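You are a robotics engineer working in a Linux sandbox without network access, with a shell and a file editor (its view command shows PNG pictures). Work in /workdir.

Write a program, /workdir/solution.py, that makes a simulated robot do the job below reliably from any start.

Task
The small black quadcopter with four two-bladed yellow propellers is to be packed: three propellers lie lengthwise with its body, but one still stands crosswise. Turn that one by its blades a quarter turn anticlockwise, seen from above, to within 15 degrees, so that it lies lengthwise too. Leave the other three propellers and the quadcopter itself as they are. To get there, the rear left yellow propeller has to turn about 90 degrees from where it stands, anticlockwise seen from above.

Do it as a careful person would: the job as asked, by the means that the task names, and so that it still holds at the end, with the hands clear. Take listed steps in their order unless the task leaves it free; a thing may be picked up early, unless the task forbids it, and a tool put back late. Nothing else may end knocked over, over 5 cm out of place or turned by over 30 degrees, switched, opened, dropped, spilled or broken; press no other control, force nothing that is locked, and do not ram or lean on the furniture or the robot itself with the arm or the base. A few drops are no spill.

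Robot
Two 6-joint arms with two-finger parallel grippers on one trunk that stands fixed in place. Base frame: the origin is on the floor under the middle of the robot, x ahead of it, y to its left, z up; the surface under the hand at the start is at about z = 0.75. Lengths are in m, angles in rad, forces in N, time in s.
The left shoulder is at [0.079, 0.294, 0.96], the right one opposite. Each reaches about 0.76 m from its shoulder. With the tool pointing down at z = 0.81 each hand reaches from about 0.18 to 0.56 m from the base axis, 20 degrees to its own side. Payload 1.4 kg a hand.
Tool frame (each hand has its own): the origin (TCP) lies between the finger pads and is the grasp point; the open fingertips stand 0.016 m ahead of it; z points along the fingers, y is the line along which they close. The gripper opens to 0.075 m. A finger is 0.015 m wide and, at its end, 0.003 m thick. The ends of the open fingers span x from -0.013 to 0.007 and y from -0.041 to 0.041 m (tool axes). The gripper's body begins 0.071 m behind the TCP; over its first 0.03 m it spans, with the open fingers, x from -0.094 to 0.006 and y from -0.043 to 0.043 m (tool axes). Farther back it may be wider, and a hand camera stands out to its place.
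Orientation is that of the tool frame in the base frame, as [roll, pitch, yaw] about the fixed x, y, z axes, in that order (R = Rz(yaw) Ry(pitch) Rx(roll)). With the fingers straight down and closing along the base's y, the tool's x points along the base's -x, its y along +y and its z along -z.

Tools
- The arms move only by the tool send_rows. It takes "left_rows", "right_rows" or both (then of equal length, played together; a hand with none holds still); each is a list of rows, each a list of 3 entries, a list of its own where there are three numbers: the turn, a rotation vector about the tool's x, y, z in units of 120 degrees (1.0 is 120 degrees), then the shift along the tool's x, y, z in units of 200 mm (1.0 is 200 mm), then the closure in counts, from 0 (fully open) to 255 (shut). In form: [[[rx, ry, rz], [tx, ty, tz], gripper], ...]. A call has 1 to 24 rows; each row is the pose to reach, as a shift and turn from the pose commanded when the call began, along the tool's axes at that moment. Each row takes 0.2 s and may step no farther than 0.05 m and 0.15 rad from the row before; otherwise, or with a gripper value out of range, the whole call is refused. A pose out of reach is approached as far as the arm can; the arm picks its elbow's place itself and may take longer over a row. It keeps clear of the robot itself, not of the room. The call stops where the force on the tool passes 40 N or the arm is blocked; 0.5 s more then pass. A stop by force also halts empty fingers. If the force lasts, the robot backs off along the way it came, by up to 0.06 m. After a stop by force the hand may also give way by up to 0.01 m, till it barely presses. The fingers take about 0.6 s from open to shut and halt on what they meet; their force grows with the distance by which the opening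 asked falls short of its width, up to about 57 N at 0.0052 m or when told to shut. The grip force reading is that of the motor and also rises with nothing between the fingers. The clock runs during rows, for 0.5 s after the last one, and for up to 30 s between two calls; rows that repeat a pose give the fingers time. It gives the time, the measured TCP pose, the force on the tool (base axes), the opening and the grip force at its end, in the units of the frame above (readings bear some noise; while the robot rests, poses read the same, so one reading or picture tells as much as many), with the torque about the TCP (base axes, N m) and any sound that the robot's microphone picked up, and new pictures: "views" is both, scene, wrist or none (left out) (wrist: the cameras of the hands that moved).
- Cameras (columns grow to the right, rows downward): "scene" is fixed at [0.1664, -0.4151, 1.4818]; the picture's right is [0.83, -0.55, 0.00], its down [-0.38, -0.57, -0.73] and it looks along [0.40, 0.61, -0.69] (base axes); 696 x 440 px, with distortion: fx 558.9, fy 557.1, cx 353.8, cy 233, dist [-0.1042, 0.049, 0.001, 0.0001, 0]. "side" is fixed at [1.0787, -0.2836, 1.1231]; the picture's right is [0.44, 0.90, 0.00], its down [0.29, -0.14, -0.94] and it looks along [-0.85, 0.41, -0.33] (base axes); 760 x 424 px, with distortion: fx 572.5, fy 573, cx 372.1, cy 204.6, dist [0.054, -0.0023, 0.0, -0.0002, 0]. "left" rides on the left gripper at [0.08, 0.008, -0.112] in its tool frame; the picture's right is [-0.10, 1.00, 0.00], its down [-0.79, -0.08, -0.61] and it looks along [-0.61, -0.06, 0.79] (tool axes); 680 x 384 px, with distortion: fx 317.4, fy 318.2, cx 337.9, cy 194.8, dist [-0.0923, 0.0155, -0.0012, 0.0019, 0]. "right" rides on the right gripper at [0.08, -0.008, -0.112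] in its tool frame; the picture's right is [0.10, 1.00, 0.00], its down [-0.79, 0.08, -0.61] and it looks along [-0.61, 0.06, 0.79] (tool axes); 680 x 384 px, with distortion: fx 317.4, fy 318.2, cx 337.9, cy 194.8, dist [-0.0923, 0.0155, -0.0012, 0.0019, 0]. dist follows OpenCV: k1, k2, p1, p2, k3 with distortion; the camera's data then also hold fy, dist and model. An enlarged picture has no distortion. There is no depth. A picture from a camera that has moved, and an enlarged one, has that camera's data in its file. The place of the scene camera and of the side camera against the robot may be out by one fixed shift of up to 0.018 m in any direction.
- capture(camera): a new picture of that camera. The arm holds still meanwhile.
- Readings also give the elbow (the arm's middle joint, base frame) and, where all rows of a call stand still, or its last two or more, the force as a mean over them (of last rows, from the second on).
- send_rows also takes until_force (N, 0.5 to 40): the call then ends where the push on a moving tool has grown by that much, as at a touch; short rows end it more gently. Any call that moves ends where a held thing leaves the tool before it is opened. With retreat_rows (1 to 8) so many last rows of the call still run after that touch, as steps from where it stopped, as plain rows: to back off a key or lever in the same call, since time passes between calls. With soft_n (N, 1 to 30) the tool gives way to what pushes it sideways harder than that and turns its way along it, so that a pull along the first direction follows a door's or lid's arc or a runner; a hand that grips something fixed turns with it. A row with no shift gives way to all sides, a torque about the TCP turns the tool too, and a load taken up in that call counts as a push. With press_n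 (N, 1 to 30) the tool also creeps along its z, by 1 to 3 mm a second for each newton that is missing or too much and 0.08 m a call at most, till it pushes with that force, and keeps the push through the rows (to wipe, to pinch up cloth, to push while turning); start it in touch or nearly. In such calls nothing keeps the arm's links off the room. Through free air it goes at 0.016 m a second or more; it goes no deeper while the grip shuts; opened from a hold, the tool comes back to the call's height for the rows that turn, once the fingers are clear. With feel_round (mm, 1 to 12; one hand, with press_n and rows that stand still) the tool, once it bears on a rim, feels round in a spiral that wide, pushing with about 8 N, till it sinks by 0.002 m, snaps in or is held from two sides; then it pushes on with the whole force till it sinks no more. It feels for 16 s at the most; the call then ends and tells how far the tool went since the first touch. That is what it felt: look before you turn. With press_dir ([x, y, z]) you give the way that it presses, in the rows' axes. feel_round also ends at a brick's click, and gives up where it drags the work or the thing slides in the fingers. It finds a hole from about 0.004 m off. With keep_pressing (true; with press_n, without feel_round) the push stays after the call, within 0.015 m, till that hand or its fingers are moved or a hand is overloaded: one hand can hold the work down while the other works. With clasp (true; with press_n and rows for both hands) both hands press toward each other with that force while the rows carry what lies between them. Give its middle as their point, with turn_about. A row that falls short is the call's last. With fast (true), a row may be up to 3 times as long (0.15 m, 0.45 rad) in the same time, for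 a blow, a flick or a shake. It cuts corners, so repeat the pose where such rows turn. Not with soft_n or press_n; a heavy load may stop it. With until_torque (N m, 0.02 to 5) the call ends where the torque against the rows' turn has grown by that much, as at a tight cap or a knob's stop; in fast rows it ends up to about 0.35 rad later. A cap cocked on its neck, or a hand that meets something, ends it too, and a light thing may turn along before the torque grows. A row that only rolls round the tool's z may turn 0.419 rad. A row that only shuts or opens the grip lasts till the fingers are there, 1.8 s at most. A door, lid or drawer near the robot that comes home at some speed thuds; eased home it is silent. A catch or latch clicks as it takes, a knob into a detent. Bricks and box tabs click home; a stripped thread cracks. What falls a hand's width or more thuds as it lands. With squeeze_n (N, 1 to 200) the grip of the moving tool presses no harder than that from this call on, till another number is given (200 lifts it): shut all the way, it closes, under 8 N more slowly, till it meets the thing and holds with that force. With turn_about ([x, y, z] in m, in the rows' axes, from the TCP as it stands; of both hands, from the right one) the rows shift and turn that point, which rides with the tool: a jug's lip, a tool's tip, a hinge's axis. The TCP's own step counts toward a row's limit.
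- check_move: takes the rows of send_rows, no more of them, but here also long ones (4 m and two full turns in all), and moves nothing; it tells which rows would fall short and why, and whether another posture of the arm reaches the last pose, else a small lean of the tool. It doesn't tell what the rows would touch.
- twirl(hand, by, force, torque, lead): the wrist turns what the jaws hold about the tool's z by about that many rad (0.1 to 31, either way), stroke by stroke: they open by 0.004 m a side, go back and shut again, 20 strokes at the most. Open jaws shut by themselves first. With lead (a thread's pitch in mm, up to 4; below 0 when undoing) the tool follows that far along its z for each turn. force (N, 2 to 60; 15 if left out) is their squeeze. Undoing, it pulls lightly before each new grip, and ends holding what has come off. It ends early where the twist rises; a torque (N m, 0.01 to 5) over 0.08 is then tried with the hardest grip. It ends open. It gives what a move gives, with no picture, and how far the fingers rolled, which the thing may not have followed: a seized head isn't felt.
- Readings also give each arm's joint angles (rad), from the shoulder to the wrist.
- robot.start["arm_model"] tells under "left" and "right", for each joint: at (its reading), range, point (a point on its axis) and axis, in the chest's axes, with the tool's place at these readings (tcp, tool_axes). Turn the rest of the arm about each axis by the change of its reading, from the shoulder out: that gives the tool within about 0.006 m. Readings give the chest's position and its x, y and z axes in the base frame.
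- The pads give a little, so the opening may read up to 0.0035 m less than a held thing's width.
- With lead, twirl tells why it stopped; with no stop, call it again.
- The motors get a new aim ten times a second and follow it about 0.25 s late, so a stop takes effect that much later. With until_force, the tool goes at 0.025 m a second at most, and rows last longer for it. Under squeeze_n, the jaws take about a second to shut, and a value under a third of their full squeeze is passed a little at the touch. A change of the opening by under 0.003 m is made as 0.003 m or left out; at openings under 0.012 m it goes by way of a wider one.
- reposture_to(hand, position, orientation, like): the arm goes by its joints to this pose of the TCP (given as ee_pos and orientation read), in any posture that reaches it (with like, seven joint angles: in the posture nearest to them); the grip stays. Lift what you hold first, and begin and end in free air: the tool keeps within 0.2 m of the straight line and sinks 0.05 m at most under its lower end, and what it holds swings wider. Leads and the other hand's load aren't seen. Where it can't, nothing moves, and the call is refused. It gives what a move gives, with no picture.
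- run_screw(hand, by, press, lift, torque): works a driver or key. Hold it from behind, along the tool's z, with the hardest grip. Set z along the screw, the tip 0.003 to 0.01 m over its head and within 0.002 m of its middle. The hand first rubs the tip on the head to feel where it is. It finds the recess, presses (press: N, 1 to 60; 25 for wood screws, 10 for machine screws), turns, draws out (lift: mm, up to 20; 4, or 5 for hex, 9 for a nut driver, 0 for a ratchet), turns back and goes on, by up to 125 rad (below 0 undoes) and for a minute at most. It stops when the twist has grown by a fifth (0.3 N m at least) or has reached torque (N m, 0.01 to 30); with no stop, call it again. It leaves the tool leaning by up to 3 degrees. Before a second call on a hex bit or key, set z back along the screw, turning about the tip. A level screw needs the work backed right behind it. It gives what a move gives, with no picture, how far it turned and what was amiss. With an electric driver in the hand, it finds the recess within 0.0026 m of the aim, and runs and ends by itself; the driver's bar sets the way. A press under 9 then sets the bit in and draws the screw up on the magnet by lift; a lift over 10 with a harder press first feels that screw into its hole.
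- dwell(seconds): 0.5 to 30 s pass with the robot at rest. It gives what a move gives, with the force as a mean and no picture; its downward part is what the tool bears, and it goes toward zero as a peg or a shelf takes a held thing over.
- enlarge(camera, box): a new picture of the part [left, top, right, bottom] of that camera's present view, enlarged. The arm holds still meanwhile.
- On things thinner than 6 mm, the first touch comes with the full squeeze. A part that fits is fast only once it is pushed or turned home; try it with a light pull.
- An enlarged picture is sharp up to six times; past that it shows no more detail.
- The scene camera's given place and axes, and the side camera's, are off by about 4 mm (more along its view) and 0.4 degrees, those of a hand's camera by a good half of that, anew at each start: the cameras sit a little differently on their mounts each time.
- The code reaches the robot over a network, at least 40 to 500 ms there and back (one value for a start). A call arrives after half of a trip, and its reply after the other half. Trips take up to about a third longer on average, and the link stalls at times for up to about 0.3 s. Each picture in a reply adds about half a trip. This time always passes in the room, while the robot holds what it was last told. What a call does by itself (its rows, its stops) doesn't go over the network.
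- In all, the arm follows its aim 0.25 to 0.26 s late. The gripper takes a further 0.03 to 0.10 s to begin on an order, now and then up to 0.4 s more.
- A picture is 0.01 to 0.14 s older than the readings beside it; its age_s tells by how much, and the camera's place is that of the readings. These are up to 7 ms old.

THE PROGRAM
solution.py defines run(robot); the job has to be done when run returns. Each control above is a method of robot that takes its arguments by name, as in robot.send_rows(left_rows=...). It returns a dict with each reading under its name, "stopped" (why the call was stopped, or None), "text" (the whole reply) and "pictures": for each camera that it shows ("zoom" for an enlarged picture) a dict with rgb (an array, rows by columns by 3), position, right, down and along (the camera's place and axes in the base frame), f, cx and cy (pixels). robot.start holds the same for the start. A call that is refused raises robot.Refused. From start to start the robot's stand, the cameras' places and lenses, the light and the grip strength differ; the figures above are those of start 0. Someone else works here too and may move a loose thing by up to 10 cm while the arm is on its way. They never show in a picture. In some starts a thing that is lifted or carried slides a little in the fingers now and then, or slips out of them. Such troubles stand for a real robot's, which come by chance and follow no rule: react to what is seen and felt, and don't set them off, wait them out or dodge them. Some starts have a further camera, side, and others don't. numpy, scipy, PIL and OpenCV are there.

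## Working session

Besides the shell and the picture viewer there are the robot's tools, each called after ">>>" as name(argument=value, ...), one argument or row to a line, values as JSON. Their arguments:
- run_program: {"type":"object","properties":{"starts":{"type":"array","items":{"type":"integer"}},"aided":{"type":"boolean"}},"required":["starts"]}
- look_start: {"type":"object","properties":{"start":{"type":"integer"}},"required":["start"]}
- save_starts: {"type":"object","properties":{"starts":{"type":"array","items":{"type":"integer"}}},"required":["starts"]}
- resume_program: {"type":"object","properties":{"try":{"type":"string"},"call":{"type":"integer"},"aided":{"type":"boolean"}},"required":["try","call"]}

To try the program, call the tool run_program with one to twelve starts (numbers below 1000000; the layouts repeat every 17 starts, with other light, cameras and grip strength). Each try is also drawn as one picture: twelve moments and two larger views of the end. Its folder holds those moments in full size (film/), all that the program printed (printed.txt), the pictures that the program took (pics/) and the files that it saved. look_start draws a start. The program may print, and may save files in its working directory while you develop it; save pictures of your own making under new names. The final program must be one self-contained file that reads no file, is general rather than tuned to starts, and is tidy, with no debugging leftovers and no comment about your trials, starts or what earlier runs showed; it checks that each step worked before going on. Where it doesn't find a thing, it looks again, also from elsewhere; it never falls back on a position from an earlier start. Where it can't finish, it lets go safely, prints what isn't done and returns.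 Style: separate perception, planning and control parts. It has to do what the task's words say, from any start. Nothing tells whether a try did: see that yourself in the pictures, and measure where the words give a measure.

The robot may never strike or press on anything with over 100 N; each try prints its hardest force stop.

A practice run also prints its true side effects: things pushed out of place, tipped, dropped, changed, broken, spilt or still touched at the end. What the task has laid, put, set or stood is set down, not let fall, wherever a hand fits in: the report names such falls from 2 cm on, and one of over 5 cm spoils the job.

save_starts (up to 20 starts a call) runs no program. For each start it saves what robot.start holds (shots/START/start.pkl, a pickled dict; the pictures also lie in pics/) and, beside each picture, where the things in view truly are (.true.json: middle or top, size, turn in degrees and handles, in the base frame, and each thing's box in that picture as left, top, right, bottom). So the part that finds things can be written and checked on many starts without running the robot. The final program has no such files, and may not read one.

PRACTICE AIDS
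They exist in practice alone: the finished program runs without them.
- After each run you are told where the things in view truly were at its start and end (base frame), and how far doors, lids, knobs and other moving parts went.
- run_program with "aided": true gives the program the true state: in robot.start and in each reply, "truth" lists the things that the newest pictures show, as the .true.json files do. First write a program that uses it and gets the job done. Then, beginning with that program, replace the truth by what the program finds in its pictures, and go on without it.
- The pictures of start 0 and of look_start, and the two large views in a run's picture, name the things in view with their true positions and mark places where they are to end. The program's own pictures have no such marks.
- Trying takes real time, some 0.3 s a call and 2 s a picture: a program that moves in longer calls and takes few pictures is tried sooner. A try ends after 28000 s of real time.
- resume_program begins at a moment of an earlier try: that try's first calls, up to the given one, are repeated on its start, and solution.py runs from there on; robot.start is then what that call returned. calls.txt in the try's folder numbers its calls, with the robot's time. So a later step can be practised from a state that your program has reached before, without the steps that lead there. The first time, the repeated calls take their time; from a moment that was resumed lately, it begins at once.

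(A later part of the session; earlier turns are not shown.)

```bash
cd /workdir; cat dev/build.sh; cat dev/p0_head.py dev/p1_hand.py dev/p2_percep.py
```

```text
cd /workdir/dev; cat p0_head.py p1_hand.py p2_percep.py p3_search.py p4_plan.py p5_control.py "$@" > ../solution.py; python -c "import ast;ast.parse(open('/workdir/solution.py').read())"
"""Turn the quadcopter's crosswise propeller a quarter turn anticlockwise.

The shut fingertips sweep the outer blade round its motor in short strokes.  The arm's readings are
too coarse for that, so after every stroke a shape model of the quadcopter is fitted to the hand
camera's picture; this gives the fingertip's true place and the propeller's angle.

Frames: poses are 4x4 matrices.  The quadcopter's frame lies on the table midway between the four
motors, x to its nose, y to its left, z up.  Propeller angles count anticlockwise from that x.
"""
from dataclasses import dataclass, replace
from itertools import product

import cv2
import numpy as np
from scipy.ndimage import distance_transform_edt
from scipy.spatial.transform import Rotation

MM = 1e-3
DEG = np.pi / 180
TABLE_Z = 0.75


class Trouble(Exception):
    """A step did not work out."""


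# ----------------------------------------------------------------------------------- geometry

def pose(rotation, position):
    matrix = np.eye(4)
    matrix[:3, :3], matrix[:3, 3] = rotation, position
    return matrix


def inverse(matrix):
    return pose(matrix[:3, :3].T, -matrix[:3, :3].T @ matrix[:3, 3])


def apply(matrix, points):
    return np.asarray(points) @ matrix[:3, :3].T + matrix[:3, 3]


def turn(vector):
    return cv2.Rodrigues(np.asarray(vector, float))[0]


def turn_z(angle):
    return turn([0, 0, angle])


def turn_vector(rotation):
    return Rotation.from_matrix(rotation).as_rotvec()


def turn_about(point, vector):
    return pose(turn(vector), point - turn(vector) @ point)


def angle_between(first, second):
    return np.arccos(np.clip((np.sum(first * second) - 1) / 2, -1, 1))


def shifted(matrix, shift):
    return pose(matrix[:3, :3], matrix[:3, 3] + shift)


def heading(matrix):
    return np.arctan2(matrix[1, 0], matrix[0, 0])


def wrap(angle, period=2 * np.pi):
    return (angle + period / 2) % period - period / 2


def rod(start, end, radius, sides=16):
    axis = np.subtract(end, start) / np.linalg.norm(np.subtract(end, start))
    u = np.cross(axis, [0, 1, 0])
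    u /= np.linalg.norm(u)
    angles = np.arange(sides)[:, None] * 2 * np.pi / sides
    ring = radius * (np.cos(angles) * u + np.sin(angles) * np.cross(axis, u))
    return np.vstack([ring + start, ring + end])


def box(xs, ys, zs):
    return np.array([[x, y, z] for x in xs for y in ys for z in zs], float)


def cloud(parts, spacing=5 * MM):
    """Points that fill convex parts: along all lines between their corners."""
    points = np.vstack([np.linspace(a, b, 2 + int(np.linalg.norm(b - a) / spacing))
                        for part in parts for k, a in enumerate(part) for b in part[:k]])
    thinned = points[np.unique(np.round(points / spacing), axis=0, return_index=True)[1]]
    return np.vstack([thinned, *parts])


def beam(start, end, half_width, zs):
    along = np.subtract(end, start)
    across = np.array([-along[1], along[0]]) * half_width / np.hypot(*along)
    return np.array([[*(p + s * across), z] for p in (start, end) for s in (-1, 1) for z in zs])


# ------------------------------------------------- shapes (corners of convex parts, given in mm)

HUBS = MM * np.array([[-48.2, 68.5, 0], [-59.5, -70.2, 0], [47.1, -68.2, 0], [60.5, 69.8, 0]])
REAR_LEFT = 0
PITCH_SENSE = (1, -1, 1, -1)
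BLADE = MM * np.array([
    [10, 5.1, 22.9], [16, 6.0, 23.7], [24, 5.9, 23.7], [32.7, 5.2, 23.4], [41.6, 4.7, 23.0],
    [47.5, 4.0, 22.9], [50.2, 3.2, 22.9], [50.2, -1.4, 21.7], [47.5, -3.0, 21.8], [41.6, -5.1, 21.0],
    [32.7, -7.0, 19.9], [24, -7.9, 18.9], [16, -7.5, 18.3], [10, -5.8, 18.3]])


def frame_parts():
    """The quadcopter's black parts."""
    arm_roots = [(-19.9, 15.1), (-24.1, -12.7), (23.4, -10.2), (22.1, 10.1)]
    toes = [(-5.2, 8.6), (-5.1, -8.9), (3.2, -8.9), (4.8, 7.8)]
    parts = []
    for hub, root, toe in zip(HUBS[:, :2] / MM, arm_roots, toes):
        parts.append(rod([*hub, 11.4], [*hub, 17.6], 10.1))
        parts.append(beam(root, hub, 3.6, (0.6, 9.8)))
        parts.append(np.vstack([rod([*hub, 5.3], [*hub, 8.9], 8.7),
                                rod([*(hub + toe), 5.3], [*(hub + toe), 8.9], 5.1, 8)]))
    body = box((-61.1, 56.8), (-12.6, 12.0), (1.3, 28.0))
    strap = np.array([[x - 5.5 * np.cos(a), 15.6 * np.cos(a) - 3.8, 26.2 + 26.7 * np.sin(a)]
                      for x in (-7.3, 11.1) for a in np.linspace(0, np.pi, 9)])
    plug = rod([-54.5, 2, 49.5], [-62, -0.3, 57.6], 3.8, 8)
    lead = rod([-46, 5, 28], [-54.5, 2, 49.5], 2.5, 8)
    mast = rod([-65.4, -2.5, 24.6], [-89.7, -0.1, 47.7], 1.8, 8)
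    antenna = rod([-89.7, -0.1, 47.7], [-97.4, 1.7, 55.9], 6.6)
    return [MM * part for part in parts + [body, strap, plug, lead, mast, antenna]]


def blade_parts(angles):
    """The eight blades, two for each propeller in the order of HUBS."""
    return [(BLADE * [1, sense, 1]) @ turn_z(angle + half).T + hub
            for hub, sense, angle in zip(HUBS, PITCH_SENSE, angles) for half in (0, np.pi)]


FRAME = frame_parts()
COARSENESS = MM * np.array([0.25] * 8 + [0.5] * 12 + [1.5] * 4 + [0.6] * 2)     # of blades and FRAME


FINGER_SECTIONS = MM * np.array([  # z, x from, x to, thickness of one finger; tool frame
    [15.6, -6, 6.7, 2.4], [-14, -22, 6.7, 7.6], [-40, -50, 6.7, 18.8], [-62, -92, 6.7, 25]])
SHUT_GIVE = 0.6 * MM        # shut fingers press this far into each other
FINGERTIP = MM * np.array([0, 0, 15.6])
FINGER_EDGES = np.array([box((x0, x1), (-thick, thick), (z,)) for z, x0, x1, thick in FINGER_SECTIONS[:2]])


def hand_parts(opening):
    """The fingers, and last their carriage, in the tool frame."""
    parts = []
    for side in (-1, 1):
        cuts = [box((x0, x1), (side * opening / 2, side * (opening / 2 + thick)), (z,))
                for z, x0, x1, thick in FINGER_SECTIONS]
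        parts += [np.vstack(pair) for pair in zip(cuts, cuts[1:])]
    return parts + [MM * box((-94, 6), (-44, 44), (-100, -69))]


# --------------------------------------------------------------------------------- perception

def tool_reading(reply, name):
    return pose(Rotation.from_euler("xyz", reply[name + "_orientation"]).as_matrix(), reply[name + "_ee_pos"])


class Picture:
    """An undistorted picture with maps of how dark and how blade-coloured each pixel is."""

    def __init__(self, shot, tool=None, opening=0.0):
        rgb = shot["rgb"]
        self.focal, self.centre = shot["f"], np.array([shot["cx"], shot["cy"]])
        self.height, self.width = rgb.shape[:2]
        if shot.get("dist") is not None:
            lens, ideal = (np.array([[self.focal, 0, shot["cx"]], [0, fy, shot["cy"]], [0, 0, 1]])
                           for fy in (shot.get("fy", self.focal), self.focal))
            maps = cv2.initUndistortRectifyMap(lens, np.array(shot["dist"], float), None, ideal,
                                               (self.width, self.height), cv2.CV_32FC1)
            rgb = cv2.remap(rgb, *maps, cv2.INTER_LINEAR, borderMode=cv2.BORDER_REPLICATE)
        self.rgb = rgb
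        axes = np.array([shot["right"], shot["down"], shot["along"]]).T
        self.camera = pose(Rotation.from_matrix(axes).as_matrix(), shot["position"])
        colour = cv2.GaussianBlur(rgb.astype(np.float32), (0, 0), 0.7) + 8
        light = (colour[..., 0] + colour[..., 1]) / 2
        self.dark = 1 - light / float(np.percentile(light, 85))
        self.green = 4 * np.log(colour[..., 1] / colour[..., 0])
        self.hidden = np.zeros(rgb.shape[:2], np.uint8)
        if tool is not None:
            for part in hand_parts(opening):
                self.hidden |= self.fill(self.project(apply(inverse(self.camera) @ tool, part)))
            self.hidden = cv2.dilate(self.hidden, np.ones((17, 17), np.uint8))

    def project(self, points):
        """Pixels of points that are given in the camera's frame."""
        return points[..., :2] / np.maximum(points[..., 2:], 0.01) * self.focal + self.centre

    def fill(self, pixels):
        mask = np.zeros((self.height, self.width), np.uint8)
        hull = cv2.convexHull(np.clip(pixels, -4000, 4000).astype(np.float32))
        return cv2.fillConvexPoly(mask, np.round(hull * 16).astype(np.int32), 1, shift=4)

    def lookup(self, layer, pixels):
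        """A layer's values at the pixels, and whether the camera has a free view there."""
        x, y = np.moveaxis(np.round(pixels).astype(int), -1, 0)
        inside = (x >= 3) & (x < self.width - 3) & (y >= 3) & (y < self.height - 3)
        x, y = np.clip(x, 0, self.width - 1), np.clip(y, 0, self.height - 1)
        return layer[y, x], inside & (self.hidden[y, x] == 0)

    def edges(self, layer, pixels, normals, reach):
        """Offsets along the normals to where the layer falls most, and how clear each edge is."""
        steps = np.arange(-reach - 2, reach + 2.1, 0.5)
        grid = (pixels[:, None] + normals[:, None] * steps[None, :, None]).astype(np.float32)
        profile = cv2.remap(layer, grid[..., 0], grid[..., 1], cv2.INTER_LINEAR,
                            borderMode=cv2.BORDER_REPLICATE)
        fall, steps = profile[:, :-4] - profile[:, 4:], steps[2:-2]
        best = np.clip((fall * np.exp(-0.5 * (steps / reach) ** 2)).argmax(1), 1, len(steps) - 2)
        before, peak, after = (fall[np.arange(len(best)), best + k] for k in (-1, 0, 1))
        nudge = 0.5 * (before - after) / np.minimum(before - 2 * peak + after, -1e-6)
        return steps[best] + 0.5 * np.clip(nudge, -1, 1), np.clip((peak - 0.06) / 0.15, 0, 1)

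    def normal_gradient(self, points, normals):
        """How far each pixel moves along its normal when its point moves in the camera's frame."""
        depth = points[:, 2:]
        inward = -(normals * points[:, :2]).sum(1, keepdims=True) / depth
        return np.hstack([normals, inward]) * self.focal / depth


@dataclass
class Sighting:
    """The quadcopter as one picture shows it."""
    place: np.ndarray           # its pose in the base frame, by that camera's reading
    angles: np.ndarray          # of the four propellers
    frame_match: float = 0.0    # share of the black outline in view that lies on an edge
    blade_match: tuple = (0.0,) * 4
    blade_seen: tuple = (0,) * 4     # outline points of each propeller that lie on an edge
    frame_seen: int = 0


def outline(picture, to_camera, angles, spacing=4):
    """Points on the model's outline against the table: 3D points, pixel normals, part numbers."""
    parts = blade_parts(angles) + FRAME
    corners = [picture.project(apply(to_camera, part)) for part in parts]
    cover = np.zeros((picture.height, picture.width), np.int32)
    for number, pixels in enumerate(corners):
        cover[picture.fill(pixels) > 0] |= 1 << number
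    found = []
    for number, (part, pixels) in enumerate(zip(parts, corners)):
        first = cv2.convexHull(pixels.astype(np.float32), returnPoints=False)[:, 0]
        second = np.roll(first, -1)
        side = pixels[second] - pixels[first]
        length = np.linalg.norm(side, axis=1) + 1e-9
        run = np.r_[0, np.cumsum(length)]
        at = np.arange(spacing / 2, min(run[-1], 3000), spacing)
        k = np.searchsorted(run, at) - 1
        share = ((at - run[k]) / length[k])[:, None]
        points = part[first[k]] * (1 - share) + part[second[k]] * share
        normals = side[k, ::-1] * [1, -1] / length[k, None]
        keep = np.ones(len(at), bool)
        for offset in (-2, 2, 4):
            others, free = picture.lookup(cover, pixels[first[k]] + side[k] * share + offset * normals)
            others = others & ~(1 << number)
            if offset < 0 and number >= 8:
                others &= 0xFF
            keep &= free & (others == 0)
        found.append((points[keep], normals[keep], np.full(keep.sum(), number)))
    return [np.concatenate(column) for column in zip(*found)]


def outline_errors(picture, to_camera, angles, reach):
    """The outline, and for each point the offset to its edge, its weight and the model's blur in px."""
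    points, normals, numbers = outline(picture, to_camera, angles)
    pixels = picture.project(apply(to_camera, points))
    blur = COARSENESS[numbers] * picture.focal / np.maximum(apply(to_camera, points)[:, 2], 0.01)
    offsets, weights = np.zeros((2, len(points)))
    for layer, chosen in ((picture.green, numbers < 8), (picture.dark, numbers >= 8)):
        if chosen.any():
            offsets[chosen], weights[chosen] = picture.edges(layer, pixels[chosen], normals[chosen], reach)
    return points, normals, numbers, offsets, weights, blur


def fit_quadcopter(picture, guess, turn_spread, shift_spread, reaches):
    """Fit pose and propeller angles to the picture's edges, within the spreads of the guess."""
    start = inverse(picture.camera) @ guess.place
    to_camera, angles = start, np.array(guess.angles, float)
    stiffness = np.diag(1 / np.repeat([turn_spread, shift_spread, 10 * DEG], (3, 3, 4)) ** 2)
    for reach in reaches:
        points, normals, numbers, offsets, weights, blur = outline_errors(picture, to_camera, angles, reach)
        gradient = picture.normal_gradient(apply(to_camera, points), normals) @ to_camera[:3, :3]
        spin = [np.cross(points - hub, gradient)[:, 2] * (numbers // 2 == k) for k, hub in enumerate(HUBS)]
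        jacobian = np.column_stack([np.cross(points, gradient), gradient, *spin])
        scale = np.hypot(reach / 3, blur)
        weighted = jacobian.T * weights / (1 + (offsets / scale) ** 2) / (2 * scale) ** 2
        drift = inverse(start) @ to_camera
        strayed = np.r_[turn_vector(drift[:3, :3]), drift[:3, 3], np.zeros(4)]
        step = np.linalg.solve(weighted @ jacobian + stiffness, weighted @ offsets - stiffness @ strayed)
        to_camera = to_camera @ pose(turn(step[:3]), step[3:6])
        angles += step[6:]
    _, _, numbers, offsets, weights, blur = outline_errors(picture, to_camera, angles, 5)
    good = weights * (np.abs(offsets) < np.clip(2 * blur, 2, 3))
    groups = [numbers // 2 == k for k in range(4)] + [numbers >= 8]
    seen = [int(good[group].sum()) for group in groups]
    match = [count / max(group.sum(), 1) for count, group in zip(seen, groups)]
    return Sighting(picture.camera @ to_camera, angles, match[4], tuple(match[:4]), tuple(seen[:4]), seen[4])


def fit_fingers(picture, tool):
    """The camera's true pose, from where the shut fingers of its tool show in the picture."""
    profile = FINGER_SECTIONS[:3][:, [2, 3, 0]] - [0, SHUT_GIVE, 0]
    corners = np.vstack([profile[::-1] * [1, -1, 1], profile])
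    shares = np.linspace(0.1, 0.9, 8)[:, None, None]
    points = (corners[:-1] + shares * np.diff(corners, axis=0)).reshape(-1, 3)
    points = apply(inverse(picture.camera) @ tool, points)
    sides = np.tile(np.diff(picture.project(apply(inverse(picture.camera) @ tool, corners)), axis=0), (8, 1))
    normals = sides[:, ::-1] * [1, -1] / np.linalg.norm(sides, axis=1, keepdims=True)
    shift, stiffness = np.zeros(3), np.eye(3) / (1.5 * MM) ** 2
    for reach in (12, 8, 5, 3, 3):
        offsets, weights = picture.edges(picture.dark, picture.project(points + shift), normals, reach)
        gradient = picture.normal_gradient(points + shift, normals)
        weighted = gradient.T * weights / (1 + (3 * offsets / reach) ** 2) / 4
        shift += np.linalg.solve(weighted @ gradient + stiffness, weighted @ offsets - stiffness @ shift)
    return picture.camera @ pose(np.eye(3), -shift)
```

```bash
cd /workdir; cat dev/p3_search.py dev/p4_plan.py
```

```text
def blade_probes(hub, angle):
    """Points on a propeller's blades, and points on the table beside them."""
    radii = (-42, -32, -21, 21, 32, 42)
    on = MM * np.array([[r, 0, 20] for r in radii])
    beside = MM * np.array([[r, side, 20] for r in radii for side in (-14, 14)])
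    return [points @ turn_z(angle).T + hub for points in (on, beside)]


def frame_probes():
    """Points on the black frame, and points on the table round it."""
    on = [MM * np.array([x, 0, 20]) for x in range(-50, 51, 20)] + [MM * np.array([-93, 1, 50])] * 2
    beside = [MM * np.array([x, y, 10]) for x, y in ((0, 52), (0, -52), (90, 0), (85, 25), (85, -25))]
    for hub in HUBS:
        outward = hub / np.linalg.norm(hub)
        on += [hub * share + [0, 0, 10 * MM] for share in (0.55, 0.75, 1, 1)]
        beside += [hub + turn_z(angle * DEG) @ outward * 26 * MM + [0, 0, 10 * MM]
                   for angle in (-130, -60, 0, 60, 130)]
    return np.array(on), np.array(beside)


def plan_view(picture, kind, xs, ys, z):
    """A map of the level z that is high on narrow "frame" or "blade" coloured things."""
    grid = np.stack(np.broadcast_arrays(xs[:, None], ys, z), -1)
    pixels = picture.project(apply(inverse(picture.camera), grid))
    (dark, free), (green, _) = (picture.lookup(layer, pixels) for layer in (picture.dark, picture.green))
    layer, cells = (dark, 21) if kind == "frame" else (green, 9)
    rise = cv2.morphologyEx(layer, cv2.MORPH_TOPHAT, np.ones((cells, cells), np.uint8))
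    level = np.clip((rise - 0.1) / 0.4, 0, 1) * free * (kind == "frame" or dark < 0.5)
    return cv2.GaussianBlur(level, (0, 0), 0.8)


def likely_place(picture, angles, cell=4 * MM, margin=34):
    """The pose on the table at which the picture looks most like the quadcopter, and its score."""
    xs, ys = np.arange(0.1, 1.1, cell), np.arange(-0.75, 0.75, cell)
    groups = [("frame", 1, frame_probes())]
    groups += [("blade", 0.25, blade_probes(hub, angle)) for hub, angle in zip(HUBS, angles)]
    probes = [(kind, point, sign * share / len(points)) for kind, share, both in groups
              for sign, points in zip((1, -1), both) for point in points]
    points = np.array([point for _, point, _ in probes])
    rows, columns = len(xs) - 2 * margin, len(ys) - 2 * margin
    best, best_yaw, best_z = np.zeros((3, rows, columns), np.float32)
    for z in TABLE_Z + np.array([-0.03, 0, 0.03]):
        maps = {(kind, height): plan_view(picture, kind, xs, ys, z + height)
                for kind, height in {(kind, point[2]) for kind, point, _ in probes}}
        for yaw in np.arange(0, 360, 5) * DEG:
            score = np.zeros((rows, columns), np.float32)
            cells = margin + np.round(points @ turn_z(yaw).T / cell).astype(int)
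            for (kind, point, weight), (i, j, _) in zip(probes, cells):
                score = cv2.scaleAdd(maps[kind, point[2]][i:i + rows, j:j + columns], weight, score)
            better = score > best
            best[better], best_yaw[better], best_z[better] = score[better], yaw, z
    i, j = np.unravel_index(best.argmax(), best.shape)
    return pose(turn_z(best_yaw[i, j]), [xs[i + margin], ys[j + margin], best_z[i, j]]), best[i, j]


def search(pictures, angles):
    """A rough sighting from whichever picture shows the quadcopter best, or None."""
    place, score = max((likely_place(picture, angles) for picture in pictures), key=lambda hit: hit[1])
    return Sighting(place, np.array(angles)) if score > 0.8 else None


def measure(picture, guess, turn_spread, shift_spread):
    """Refine a sighting in a close picture; None unless it shows the rear left propeller clearly."""
    rough = fit_quadcopter(picture, guess, turn_spread, shift_spread, (24, 20, 16, 12, 9))
    for surprise in sorted(range(-75, 91, 15), key=abs):
        guess = Sighting(rough.place, rough.angles + surprise * DEG * (np.arange(4) == REAR_LEFT))
        sighting = fit_quadcopter(picture, guess, turn_spread, shift_spread, (12, 9, 6, 4, 3, 3))
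        needed = 10 if sighting.frame_match > 0.2 else 24
        if sighting.blade_seen[REAR_LEFT] >= needed and sighting.blade_match[REAR_LEFT] > 0.55:
            return sighting
    return None


# ----------------------------------------------------------------------------------- planning

PUSHED_SPOT = MM * np.array([32, -5.5, 20])   # on the blade's edge, from the foot of its motor
HOVER = 60 * MM             # a lift at which the hand is clear of the quadcopter
UP = np.array([0.0, 0.0, 1.0])
SWINGS = DEG * np.array([0, -15, 12, 24, -35, 40])
TILTS = DEG * np.arange(20, 63, 2)
ROLLS = DEG * np.array([-104, -97, -90, -80, -70, 70, 80, 90, 97, 104])
SHOULDER, ELBOW = 1, 2      # joint numbers; with its elbow stretched the arm is unsteady


@dataclass
class Demands:
    """What a sweep has to offer."""
    bend: float         # of the elbow, at least
    height: float       # of the fingertips over the table
    gap: float          # between fingers and blade as they come down
    view: float         # share of the propeller that stays in view all the way


DEMANDS = [Demands(bend, height * MM, gap * MM, view) for bend, height, gap, view in (     # best first
    (0.7, 13.5, 9, 0.3), (0.7, 15, 9, 0.3), (0.65, 16.5, 6, 0.3), (0.6, 18, 3, 0), (0.52, 19.5, 0, 0))]


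class Hand:
    """One arm's kinematics, and the bulk and field of view of its shut hand."""

    def __init__(self, start, name):
        model = start["arm_model"][name]
        chest = pose(np.array(start["chest axes"]).T, start["chest position"])
        self.name = name
        self.used = np.linalg.norm(model["axis"], axis=1) > 0.5
        self.home, self.limits, points, axes = (np.array(model[key])[self.used]
                                                for key in ("at", "range", "point", "axis"))
        self.points = apply(chest, points)
        self.axes = axes @ chest[:3, :3].T / np.linalg.norm(axes, axis=1, keepdims=True)
        self.tool = chest @ pose(Rotation.from_matrix(np.transpose(model["tool_axes"])).as_matrix(),
                                 model["tcp"])
        self.skew = np.eye(3)       # turns the tool's axes as read into its true ones
        self.sink = 0.0             # how much lower than planned the fingertips have to go
        x, y, _ = self.tool[:3, 3] - self.points[0]
        self.rest = self.home.copy()
        self.rest[0] -= np.arctan2(y, x) * self.axes[0, 2]
        self.view = Picture(start["pictures"][name], tool_reading(start, name))
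        self.camera = inverse(tool_reading(start, name)) @ self.view.camera
        lens = self.camera[:3, 3]
        wrist = rod([-0.044, 0, -0.08], [-0.044, 0, -0.2], 0.032, 8)
        housing = apply(self.camera, MM * box((-12, 12), (-12, 12), (-18, 8)))
        stalk = rod(lens - [0, 0, 0.006], [-0.02, 0, lens[2] - 0.006], 0.006, 4)
        self.bulk = cloud(hand_parts(0.0) + [wrist, housing, stalk], 7 * MM)

    def as_read(self, tool):
        return pose(self.skew.T @ tool[:3, :3], tool[:3, 3])

    def forward(self, joints):
        """The tool's pose as read, and the Jacobian, at these joint angles."""
        link, axes, points = np.eye(4), [], []
        for axis, point, change in zip(self.axes, self.points, joints - self.home):
            axes.append(link[:3, :3] @ axis)
            points.append(apply(link, point))
            link = link @ turn_about(point, axis * change)
        tool = link @ self.tool
        return tool, np.hstack([np.cross(axes, tool[:3, 3] - points), axes]).T

    def solve(self, target, seed, bend, margin=0.02):
        """Joint angles for a pose as read, with the elbow bent by `bend` at least, or None."""
        low, high = (self.limits + [margin, -margin]).T
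        low[ELBOW] = bend
        joints = seed
        for _ in range(20):
            tool, jacobian = self.forward(joints)
            error = np.r_[target[:3, 3] - tool[:3, 3], turn_vector(target[:3, :3] @ tool[:3, :3].T)]
            if np.linalg.norm(error) < 5e-5:
                return joints
            step = np.linalg.solve(jacobian.T @ jacobian + 1e-6 * np.eye(6), jacobian.T @ error)
            joints = np.clip(joints + step / max(1, 2 * np.abs(step).max()), low, high)
        return None if seed is self.rest else self.solve(target, self.rest, bend, margin)

    def reaches(self, tool, bend):
        """Whether the elbow stays that bent at the pose, both truly and as read."""
        return all(self.solve(target, self.rest, bend, 0.05) is not None
                   for target in (tool, self.as_read(tool)))

    def attitude(self, spot, swing, tilt, roll):
        """Fingers leaning outward by tilt, swung from the arm's line to the spot, and rolled."""
        x, y, _ = spot - self.points[0]
        return turn_z(np.arctan2(y, x) + swing) @ turn([0, np.pi - tilt, 0]) @ turn_z(roll)


class Sweep:
    """How the shut fingers take a blade round: one of their edges keeps to one spot on it."""

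    def __init__(self, hand, rotation, half, sighting, goal, demands):
        self.hand, self.rotation, self.goal, self.gap = hand, rotation, goal, demands.gap
        self.half = half                    # 0 or pi: which of the two blades is pushed
        angle = sighting.angles[REAR_LEFT]
        self.sense = np.sign(goal - angle)  # 1 for anticlockwise
        tips, roots = FINGER_EDGES @ rotation.T
        self.level = (rotation @ FINGERTIP)[2] - demands.height + PUSHED_SPOT[2]
        shares = np.maximum((self.level - tips[:, 2:]) / (roots - tips)[:, 2:], 0)
        self.section = tips + shares * (roots - tips)       # the fingers' edges at the blade's height
        self.toucher = self.section[np.argmax(self.section @ self.spot(sighting.place, (angle + goal) / 2)[2])]
        ahead = self.spot(sighting.place, angle)[2]
        self.slope = min(np.arctan2((roots - tips)[:, 2], (roots - tips) @ ahead))

    def spot(self, place, angle):
        """The pushed spot with the blade at this angle, the way along the blade and the way ahead."""
        blade = place @ pose(turn_z(angle + self.half), HUBS[REAR_LEFT])
        return apply(blade, PUSHED_SPOT * [1, self.sense, 1]), blade[:3, 0], self.sense * blade[:3, 1]

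    def tool(self, place, angle, gap=0.0, lift=0.0):
        """The tool's pose with the fingers `gap` behind a blade at this angle."""
        spot, _, ahead = self.spot(place, angle)
        gap += ((self.section - self.toucher) @ ahead).max()
        lift -= self.hand.sink
        return pose(self.rotation, spot - [*self.toucher[:2], self.level] - gap * ahead + lift * UP)

    def miss(self, place, angle, tool):
        """How far the tool is from touching that spot: along the blade, ahead and upward."""
        _, along, ahead = self.spot(place, angle)
        return np.array([along, ahead, UP]) @ (self.tool(place, angle) - tool)[:3, 3]

    def stroke(self, place, angle, tool, by):
        """The pose after going on with the blade by that angle, eased toward the spot on the way."""
        spot, along, _ = self.spot(place, angle)
        outward, _, upward = np.clip(self.miss(place, angle, tool), -2 * MM, [2 * MM, 0, 6 * MM])
        travel = self.spot(place, angle + self.sense * by)[0] - spot
        return pose(self.rotation, tool[:3, 3] + travel + outward * along + upward * UP)


class Obstacles:
    """Distances to all of the quadcopter but the blades that are to be turned."""
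    CORNER, CELL, SHAPE = np.array([-0.2, -0.2, 0.0]), 2.5 * MM, (160, 160, 40)

    def __init__(self, sighting):
        blades = [part for k, part in enumerate(blade_parts(sighting.angles)) if k // 2 != REAR_LEFT]
        caps = [rod(hub + 17 * MM * UP, hub + 25 * MM * UP, 7 * MM, 8) for hub in HUBS]
        empty = np.ones(self.SHAPE, bool)
        empty[self.cells(cloud(FRAME + blades + caps, self.CELL))] = False
        self.distances = distance_transform_edt(empty) * self.CELL
        self.inward = inverse(sighting.place)

    def cells(self, points):
        cells = np.round((points - self.CORNER) / self.CELL).astype(int)
        return tuple(np.moveaxis(np.clip(cells, 0, np.subtract(self.SHAPE, 1)), -1, 0))

    def room(self, hand, tool):
        """The hand's clearance from the quadcopter, or that of its body from the table if less."""
        bulk = apply(self.inward @ tool, hand.bulk)
        return min(self.distances[self.cells(bulk)].min(), bulk[hand.bulk[:, 2] < -0.03, 2].min() - 8 * MM)

    def view(self, hand, tool, points):
        """The share of these points on the quadcopter that the camera sees, and how steeply."""
        camera = self.inward @ tool @ hand.camera
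        _, free = hand.view.lookup(hand.view.hidden, hand.view.project(apply(inverse(camera), points)))
        rays = camera[:3, 3] - points
        lengths = np.linalg.norm(rays, axis=1)
        passed = points + rays * np.minimum(np.arange(20, 110, 3)[:, None] * MM / lengths, 1)[..., None]
        margin = 0.15 * (passed[..., 2] - 28 * MM)      # for tall parts, which may be close to the lens
        blocked = (self.distances[self.cells(passed)] < margin).any(0)
        return (free & ~blocked).mean(), (rays[:, 2] / lengths).mean()


def plan_sweep(hands, sighting, goal, demands, shunned=()):
    """The reachable sweep with the most room, the best view and the steepest fingers, or None."""
    place, angles = sighting.place, np.linspace(sighting.angles[REAR_LEFT], goal, 5)
    obstacles, hub = Obstacles(sighting), apply(place, HUBS[REAR_LEFT])
    spine = MM * np.array([[radius, 0, 20] for radius in range(-40, 41, 10)])
    watched = [spine @ turn_z(angle).T + HUBS[REAR_LEFT] for angle in angles]
    options = []
    for hand, half, swing, tilt, roll in product(hands, (0, np.pi), SWINGS, TILTS, ROLLS):
        sweep = Sweep(hand, hand.attitude(hub, swing, tilt, roll), half, sighting, goal, demands)
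        if any(angle_between(sweep.rotation, other) < 8 * DEG for other in shunned):
            continue
        tools = [sweep.tool(place, angles[0], sweep.gap)] + [sweep.tool(place, angle) for angle in angles[1:]]
        if all(obstacles.room(hand, tool) > 6 * MM for tool in tools):
            room = min(obstacles.room(hand, tool) for tool in tools)
            shares, steepness = np.transpose([obstacles.view(hand, *pair) for pair in zip(tools, watched)])
            merit = (min(room / (12 * MM), 1) + (shares.mean() + shares[-1] + steepness.min()) / 2
                     + min(sweep.slope, 50 * DEG) - 0.3 * abs(swing))
            if shares[0] > 0.5 and shares.min() >= demands.view and steepness.min() > 0.4:
                options.append((merit, sweep, tools))
    for _, sweep, tools in sorted(options, key=lambda option: -option[0]):
        raised = [shifted(tool, HOVER * UP) for tool in (tools[0], tools[-1])]
        if all(sweep.hand.reaches(tool, demands.bend) for tool in tools + raised):
            return sweep
    return None


def plan_stage(hand, sighting, goal, shunned):
    """The next sweep toward the goal, or None.  A long way is split, so the fingers can stay steep."""
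    angle = sighting.angles[REAR_LEFT]
    way = goal - angle
    spans = [way if abs(way) < 60 * DEG else way / 2]
    if abs(way) > 25 * DEG:
        spans.append(np.copysign(20 * DEG, way))
    for span, demands in product(spans, DEMANDS):
        sweep = plan_sweep([hand], sighting, angle + span, demands, shunned)
        if sweep:
            return sweep
    return plan_stage(hand, sighting, goal, []) if shunned else None


def plan_look(hand, sighting, like, distance):
    """A tool pose, turned much like `like`, from which the camera sees most of the quadcopter."""
    middle = sighting.place[:3, 3]
    if like is None:
        side = np.cross(middle - hand.points[0], sighting.place[:3, :3] @ HUBS[REAR_LEFT])[2]
        like = hand.attitude(middle, 0, 45 * DEG, -np.copysign(90 * DEG, side))
    obstacles, blades = Obstacles(sighting), np.vstack(blade_parts(sighting.angles))
    surroundings = rod(HUBS[REAR_LEFT] + 18 * MM * UP, HUBS[REAR_LEFT] + 24 * MM * UP, 55 * MM)
    options = []
    for tilt, roll, right, down, scale in product(range(0, 71, 10), (-110, -90, -45, 0, 45, 90, 110),
                                                  np.arange(-0.6, 0.61, 0.15), (-0.45, -0.35, -0.25, -0.15),
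                                                  (1, 1.15, 1.3)):
        rotation = hand.attitude(middle, 0, tilt * DEG, roll * DEG)
        ray = np.array([right, down, 1]) / np.linalg.norm([right, down, 1])
        tool = pose(rotation, middle - rotation @ apply(hand.camera, ray * distance * scale))
        if apply(tool, hand.bulk)[:, 2].min() > TABLE_Z + 0.11:
            share, steepness = obstacles.view(hand, tool, surroundings)
            merit = obstacles.view(hand, tool, blades)[0] + share + steepness
            options.append((merit - 0.15 * angle_between(rotation, like) ** 2 - 0.1 * scale, tool))
    for _, tool in sorted(options, key=lambda option: -option[0]):
        if hand.reaches(tool, 1.0):
            return tool
    raise Trouble("the hand cannot bring its camera to the quadcopter")
```

```bash
cd /workdir; cat dev/p5_control.py; cat dev/p9_debug.py
```

```text
# ------------------------------------------------------------------------------------ control

class Arm:
    """Moves one arm with its fingers shut, and makes up for the friction of its joints."""
    SLACK = 1e-3 * np.array([4, 14, 8, 6, 5, 6])    # how far a moving joint trails its aim
    SHUT = 255

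    def __init__(self, robot, name):
        self.robot, self.name, self.hand = robot, name, Hand(robot.start, name)
        self.read(robot.start)
        self.start_afresh()

    @property
    def tool(self):
        return pose(self.hand.skew @ self.reading[:3, :3], self.reading[:3, 3])

    def read(self, reply):
        self.reading = tool_reading(reply, self.name)
        joints = np.array(reply[self.name + "_joint angles"])[self.hand.used]
        refined = self.hand.solve(self.reading, joints, 0.0, -0.05)
        self.joints = refined if refined is not None and np.abs(refined - joints).max() < 0.2 else joints

    def start_afresh(self):
        """Take the present pose for the commanded one, as the robot does after a stop."""
        self.aim, self.offset = self.joints, np.zeros(3)

    def level(self, sighting):
        """Correct the tool's lean from a sighting, for the quadcopter stands level on the table."""
        correction = turn_about(self.tool[:3, 3], np.cross(sighting.place[:3, 2], [0, 0, 1]))
        self.hand.skew = correction[:3, :3] @ self.hand.skew
        sighting.place = correction @ sighting.place

    def move(self, *tools, pace=25 * MM):
        """Go through the tool poses, `pace` a row, and learn how far off the tool comes to rest."""
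        postures = [self.joints]
        for tool in tools:
            postures.append(self.hand.solve(shifted(self.hand.as_read(tool), self.offset), postures[-1], 0.42))
            if postures[-1] is None:
                raise Trouble("a pose is out of the arm's reach")
        self.follow(postures[1:], pace)
        self.offset = np.clip(self.offset + 0.4 * (tools[-1] - self.tool)[:3, 3], -3 * MM, 3 * MM)

    def follow(self, postures, pace):
        """Go through the postures, aiming each joint that moves beyond its goal by its slack."""
        aims, joints, play = [self.aim], self.joints, self.aim - self.joints
        for posture in postures:
            way = posture - joints
            play = np.where(np.abs(way) > 2e-3, np.sign(way) * self.SLACK, play - way)
            for aim in (joints + play, posture + play):
                poses = [self.hand.forward(between)[0] for between in np.linspace(aims[-1], aim, 11)]
                steps = [inverse(a) @ b for a, b in zip(poses, poses[1:])]
                rows = 10 * max(max(np.linalg.norm(step[:3, 3]) / pace,
                                    np.linalg.norm(turn_vector(step[:3, :3])) / 0.09) for step in steps)
                aims += list(np.linspace(aims[-1], aim, 2 + int(rows))[1:])
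            joints = posture
        aims = aims[1:] + aims[-1:] * 2
        for k in range(0, len(aims), 24):
            self.send(aims[k:k + 24])

    def send(self, aims):
        steps = [inverse(self.hand.forward(self.aim)[0]) @ self.hand.forward(aim)[0] for aim in aims]
        rows = [[(turn_vector(step[:3, :3]) / (120 * DEG)).tolist(), (step[:3, 3] / 0.2).tolist(), self.SHUT]
                for step in steps]
        reply = self.robot.send_rows(**{self.name + "_rows": rows}, views="none")
        self.read(reply)
        self.aim = aims[-1]
        if reply["stopped"]:
            self.start_afresh()
            raise Trouble(f"the {self.name} arm was stopped: {reply['stopped']}")

    def look(self):
        reply = self.robot.capture(camera=self.name)
        picture = Picture(reply["pictures"][self.name], self.reading)
        picture.camera = self.tool @ inverse(self.reading) @ fit_fingers(picture, self.reading)
        return picture

    def rise(self):
        """Lift the hand clear of the quadcopter from the shoulder, which works in any posture."""
        gap = TABLE_Z + 0.11 - self.tool[2, 3]
        if gap > 0:
            posture = self.joints.copy()
            posture[SHOULDER] += gap / self.hand.forward(posture)[1][2, SHOULDER]
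            self.follow([posture], 10 * MM)

    def park(self):
        """Wait high up in front of the own shoulder, out of the other arm's way."""
        if np.abs(self.joints - self.hand.rest).max() > 0.1:
            self.rise()
            self.follow([self.hand.rest], 25 * MM)


# ------------------------------------------------------------------------------------ the job

STROKE = 20 * DEG
CLOSE_ENOUGH = 7 * DEG


class Job:
    def __init__(self, robot):
        self.robot = robot
        self.arms = {name: Arm(robot, name) for name in ("left", "right")}
        self.arm = self.arms["left"]
        self.sighting = None
        self.shunned = []       # attitudes of the hand in which a sweep has gone wrong

    def take(self, name):
        """Work on with this arm, the other being out of the way."""
        for arm in self.arms.values():
            if arm.name != name:
                arm.park()
        self.arm = self.arms[name]

    def take_nearer(self, spot):
        self.take(min(self.arms, key=lambda name: np.linalg.norm(self.arms[name].hand.points[1] - spot)))

    def survey(self, angles):
        """Look for the quadcopter anew: with the fixed cameras, then from above the table."""
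        for x, y in ((0.6, 0.05), (0.6, -0.2), (0.55, 0.3), (0.4, 0.05), (0.45, -0.4)):
            guess = Sighting(pose(np.eye(3), [x, y, TABLE_Z]), angles)
            self.take_nearer(guess.place[:3, 3])
            self.arm.move(plan_look(self.arm.hand, guess, None, 0.36))
            pictures = [Picture(self.robot.capture(camera=name)["pictures"][name])
                        for name in self.robot.start["pictures"] if name not in self.arms]
            found = search(pictures + [self.arm.look()], angles)
            if found:
                return found
        raise Trouble("the quadcopter is nowhere to be seen")

    def find(self):
        """Find the quadcopter roughly and take the arm that suits its place."""
        angles = np.array([90, 0, 0, 0]) * DEG
        start = self.robot.start
        pictures = [Picture(shot, tool_reading(start, name), start[name + "_opening"])
                    if name in self.arms else Picture(shot) for name, shot in start["pictures"].items()]
        self.sighting = search(pictures, angles) or self.survey(angles)
        hands = [arm.hand for arm in self.arms.values()]
        sweep = plan_sweep(hands, self.sighting, 135 * DEG, replace(DEMANDS[-1], bend=0.2))
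        if sweep:
            self.take(sweep.hand.name)
        else:
            self.take_nearer(apply(self.sighting.place, HUBS[REAR_LEFT]))

    def inspect(self, like):
        """Measure the whole quadcopter from above, with the hand turned much like `like`."""
        for distance in (0.22, 0.22, 0.26, 0.2, 0.3):
            self.arm.move(plan_look(self.arm.hand, self.sighting, like, distance))
            picture = self.arm.look()
            rough = search([picture], self.sighting.angles)
            fine = rough and measure(picture, rough, 4 * DEG, 20 * MM)
            self.sighting = fine or rough or self.survey(self.sighting.angles)
            if fine and fine.frame_seen >= 80:
                self.arm.level(fine)
                if sum(seen >= 10 for seen in fine.blade_seen) >= 3:
                    return
        raise Trouble("the quadcopter could not be measured")

    def choose_sweep(self, goal):
        """Plan the next stage for the arm at work, or else change to the other arm."""
        sweep = plan_stage(self.arm.hand, self.sighting, goal, self.shunned)
        if sweep is None:
            self.take(next(name for name in self.arms if name != self.arm.name))
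            self.inspect(None)
            sweep = plan_stage(self.arm.hand, self.sighting, goal, self.shunned)
        if sweep is None:
            raise Trouble("neither hand can get behind the blade")
        return sweep

    def step(self, tool, pace, spreads=(0.4 * DEG, 3 * MM), turning=0.0):
        """Move the hand near the propeller and see where both have got to."""
        self.arm.move(tool, pace=pace)
        guess = Sighting(self.sighting.place, self.sighting.angles + turning * (np.arange(4) == REAR_LEFT))
        sighting = measure(self.arm.look(), guess, *spreads)
        if sighting is None:
            raise Trouble("the propeller is not where it was expected")
        self.sighting = sighting
        return sighting.place, sighting.angles[REAR_LEFT]

    def push(self, sweep):
        """Come down behind the blade, push it round stroke by stroke, and back off."""
        place, angle = self.sighting.place, self.sighting.angles[REAR_LEFT]
        place, angle = self.step(sweep.tool(place, angle, sweep.gap, HOVER), 15 * MM, (0.7 * DEG, 6 * MM))
        for lift, pace in ((25, 8), (10, 5), (0, 4)):
            place, angle = self.step(sweep.tool(place, angle, sweep.gap, lift * MM), pace * MM)
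        for _ in range(10):
            rest = sweep.sense * (sweep.goal - angle)
            if rest < 3 * DEG:
                break
            by = min(rest, rest / 2 + 4 * DEG, STROKE)
            if sweep.miss(place, angle, self.arm.tool)[1] < -7 * MM:
                sweep.hand.sink = min(sweep.hand.sink + 2 * MM, 6 * MM)
                raise Trouble("the fingertips slide over the blade")
            place, angle = self.step(sweep.stroke(place, angle, self.arm.tool, by), 3 * MM,
                                     turning=0.7 * sweep.sense * by)
        behind = shifted(self.arm.tool, 3 * MM * UP - 8 * MM * sweep.spot(place, angle)[2])
        self.arm.move(*(pose(sweep.rotation, behind[:3, 3] + lift * UP) for lift in (0, HOVER)), pace=5 * MM)

    def work(self):
        """Turn the propeller, checking from above after each sweep; gives how far all four turned."""
        self.find()
        self.inspect(None)
        first = self.sighting.angles.copy()
        quarter = first[REAR_LEFT] + 90 * DEG
        goal = quarter - wrap(quarter, np.pi) / 2       # between a quarter turn and dead lengthwise
        for _ in range(8):
            sweep = self.choose_sweep(goal)
            try:
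                self.push(sweep)
            except Trouble as trouble:
                print("Looking again:", trouble)
                self.shunned.append(sweep.rotation)
                self.arm.rise()
            self.inspect(self.arm.tool[:3, :3])
            if abs(self.sighting.angles[REAR_LEFT] - goal) < CLOSE_ENOUGH:
                return self.sighting.angles - first
        raise Trouble("it did not follow the fingers all the way")


def run(robot):
    job = Job(robot)
    try:
        turned = np.round(job.work() / DEG)
        print(f"The rear left propeller lies lengthwise; it has turned by {turned[REAR_LEFT]:.0f} degrees.")
        if np.abs(np.delete(turned, REAR_LEFT)).max() > 15:
            print("Not as asked: another propeller seems to have turned as well.")
    except (Trouble, robot.Refused) as trouble:
        print("Not done: the rear left propeller is not seen to lie lengthwise:", trouble)
    try:
        job.arm.park()
    except (Trouble, robot.Refused) as trouble:
        print("The hand could not be parked:", trouble)


import pickle
np.set_printoptions(precision=1,suppress=True,linewidth=200)
LOG=[]
_measure=measure
def measure(picture,guess,*a):
    g=Sighting(guess.place.copy(),guess.angles.copy()); s=_measure(picture,guess,*a)
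    LOG.append(dict(rgb=picture.rgb,camera=picture.camera,f=picture.focal,c=picture.centre,hidden=np.packbits(picture.hidden),guess=(g.place,g.angles),args=a,fit=None if s is None else dict(s.__dict__,angles=s.angles.copy())))
    if s is None: P('M none'); return s
    d=inverse(g.place)@s.place
    P('M hub',(apply(s.place,HUBS[0])*1000).round(),'d',(apply(d,HUBS[0])-HUBS[0])*1000,'rot',turn_vector(s.place[:3,:3]@turn_z(np.pi/4))/DEG,'ang',(s.angles/DEG).round(),'fm %.2f/%d bm %.2f/%d'%(s.frame_match,s.frame_seen,s.blade_match[0],s.blade_seen[0]))
    return s
DBG=open('debug.txt','w')
def P(*a): print(*a,file=DBG,flush=True)
_step=Job.step
def step(self,*a,**k):
    r=_step(self,*a,**k); LOG[-1]['tool']=self.arm.tool
    P('  S ang %.1f miss(out,ahead,up)'%(r[1]/DEG),self.sweep.miss(*r,self.arm.tool)*1000)
    return r
Job.step=step
_push=Job.push
def push(self,sweep):
    self.sweep=sweep; _push(self,sweep)
Job.push=push
_move=Arm.move
CALLS=[]
def move(self,*tools,**k):
    p0=self.joints; _move(self,*tools,**k)
    P('    A err',(self.tool-tools[-1])[:3,3]*1000,'off',self.offset*1000,'dq',((self.joints-p0)*1000).round(),'lag',((self.aim-self.joints)*1000).round(),'q4 %.2f'%self.joints[2],'F',self.F)
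Arm.move=move
_read=Arm.read
def read(self,reply):
    _read(self,reply); self.F=np.array(reply[self.name+'_wrist_force']).round()
    CALLS.append(dict(name=self.name,reading=self.reading,joints=self.joints,F=self.F,t=reply['time_s']))
Arm.read=read
_level=Arm.level
def level(self,s):
    _level(self,s); P('  skew',turn_vector(self.hand.skew)/DEG,'hub',(apply(s.place,HUBS[0])*1000).round())
Arm.level=level
_ps=plan_sweep
def plan_sweep(*a,**k):
    sw=_ps(*a,**k)
    if sw is None: P('PLAN none',a[3].bend); return sw
    R=sw.rotation; z=R[:,2]; tilt=np.arccos(-z[2]); hd=np.arctan2(z[1],z[0]); roll=turn_vector((turn_z(hd)@turn([0,np.pi-tilt,0])).T@R)[2]
    P('PLAN',sw.hand.name,np.degrees([hd,tilt,roll,sw.half]),'to %.0f'%(sw.goal/DEG),a[3].bend,np.array([a[3].height,a[3].gap])*1000,'slope %.0f'%(sw.slope/DEG)); return sw
_run=run
def run(robot):
    try: _run(robot)
    finally: pickle.dump(LOG,open('log.pkl','wb')); pickle.dump(CALLS,open('calls.pkl','wb'))
```

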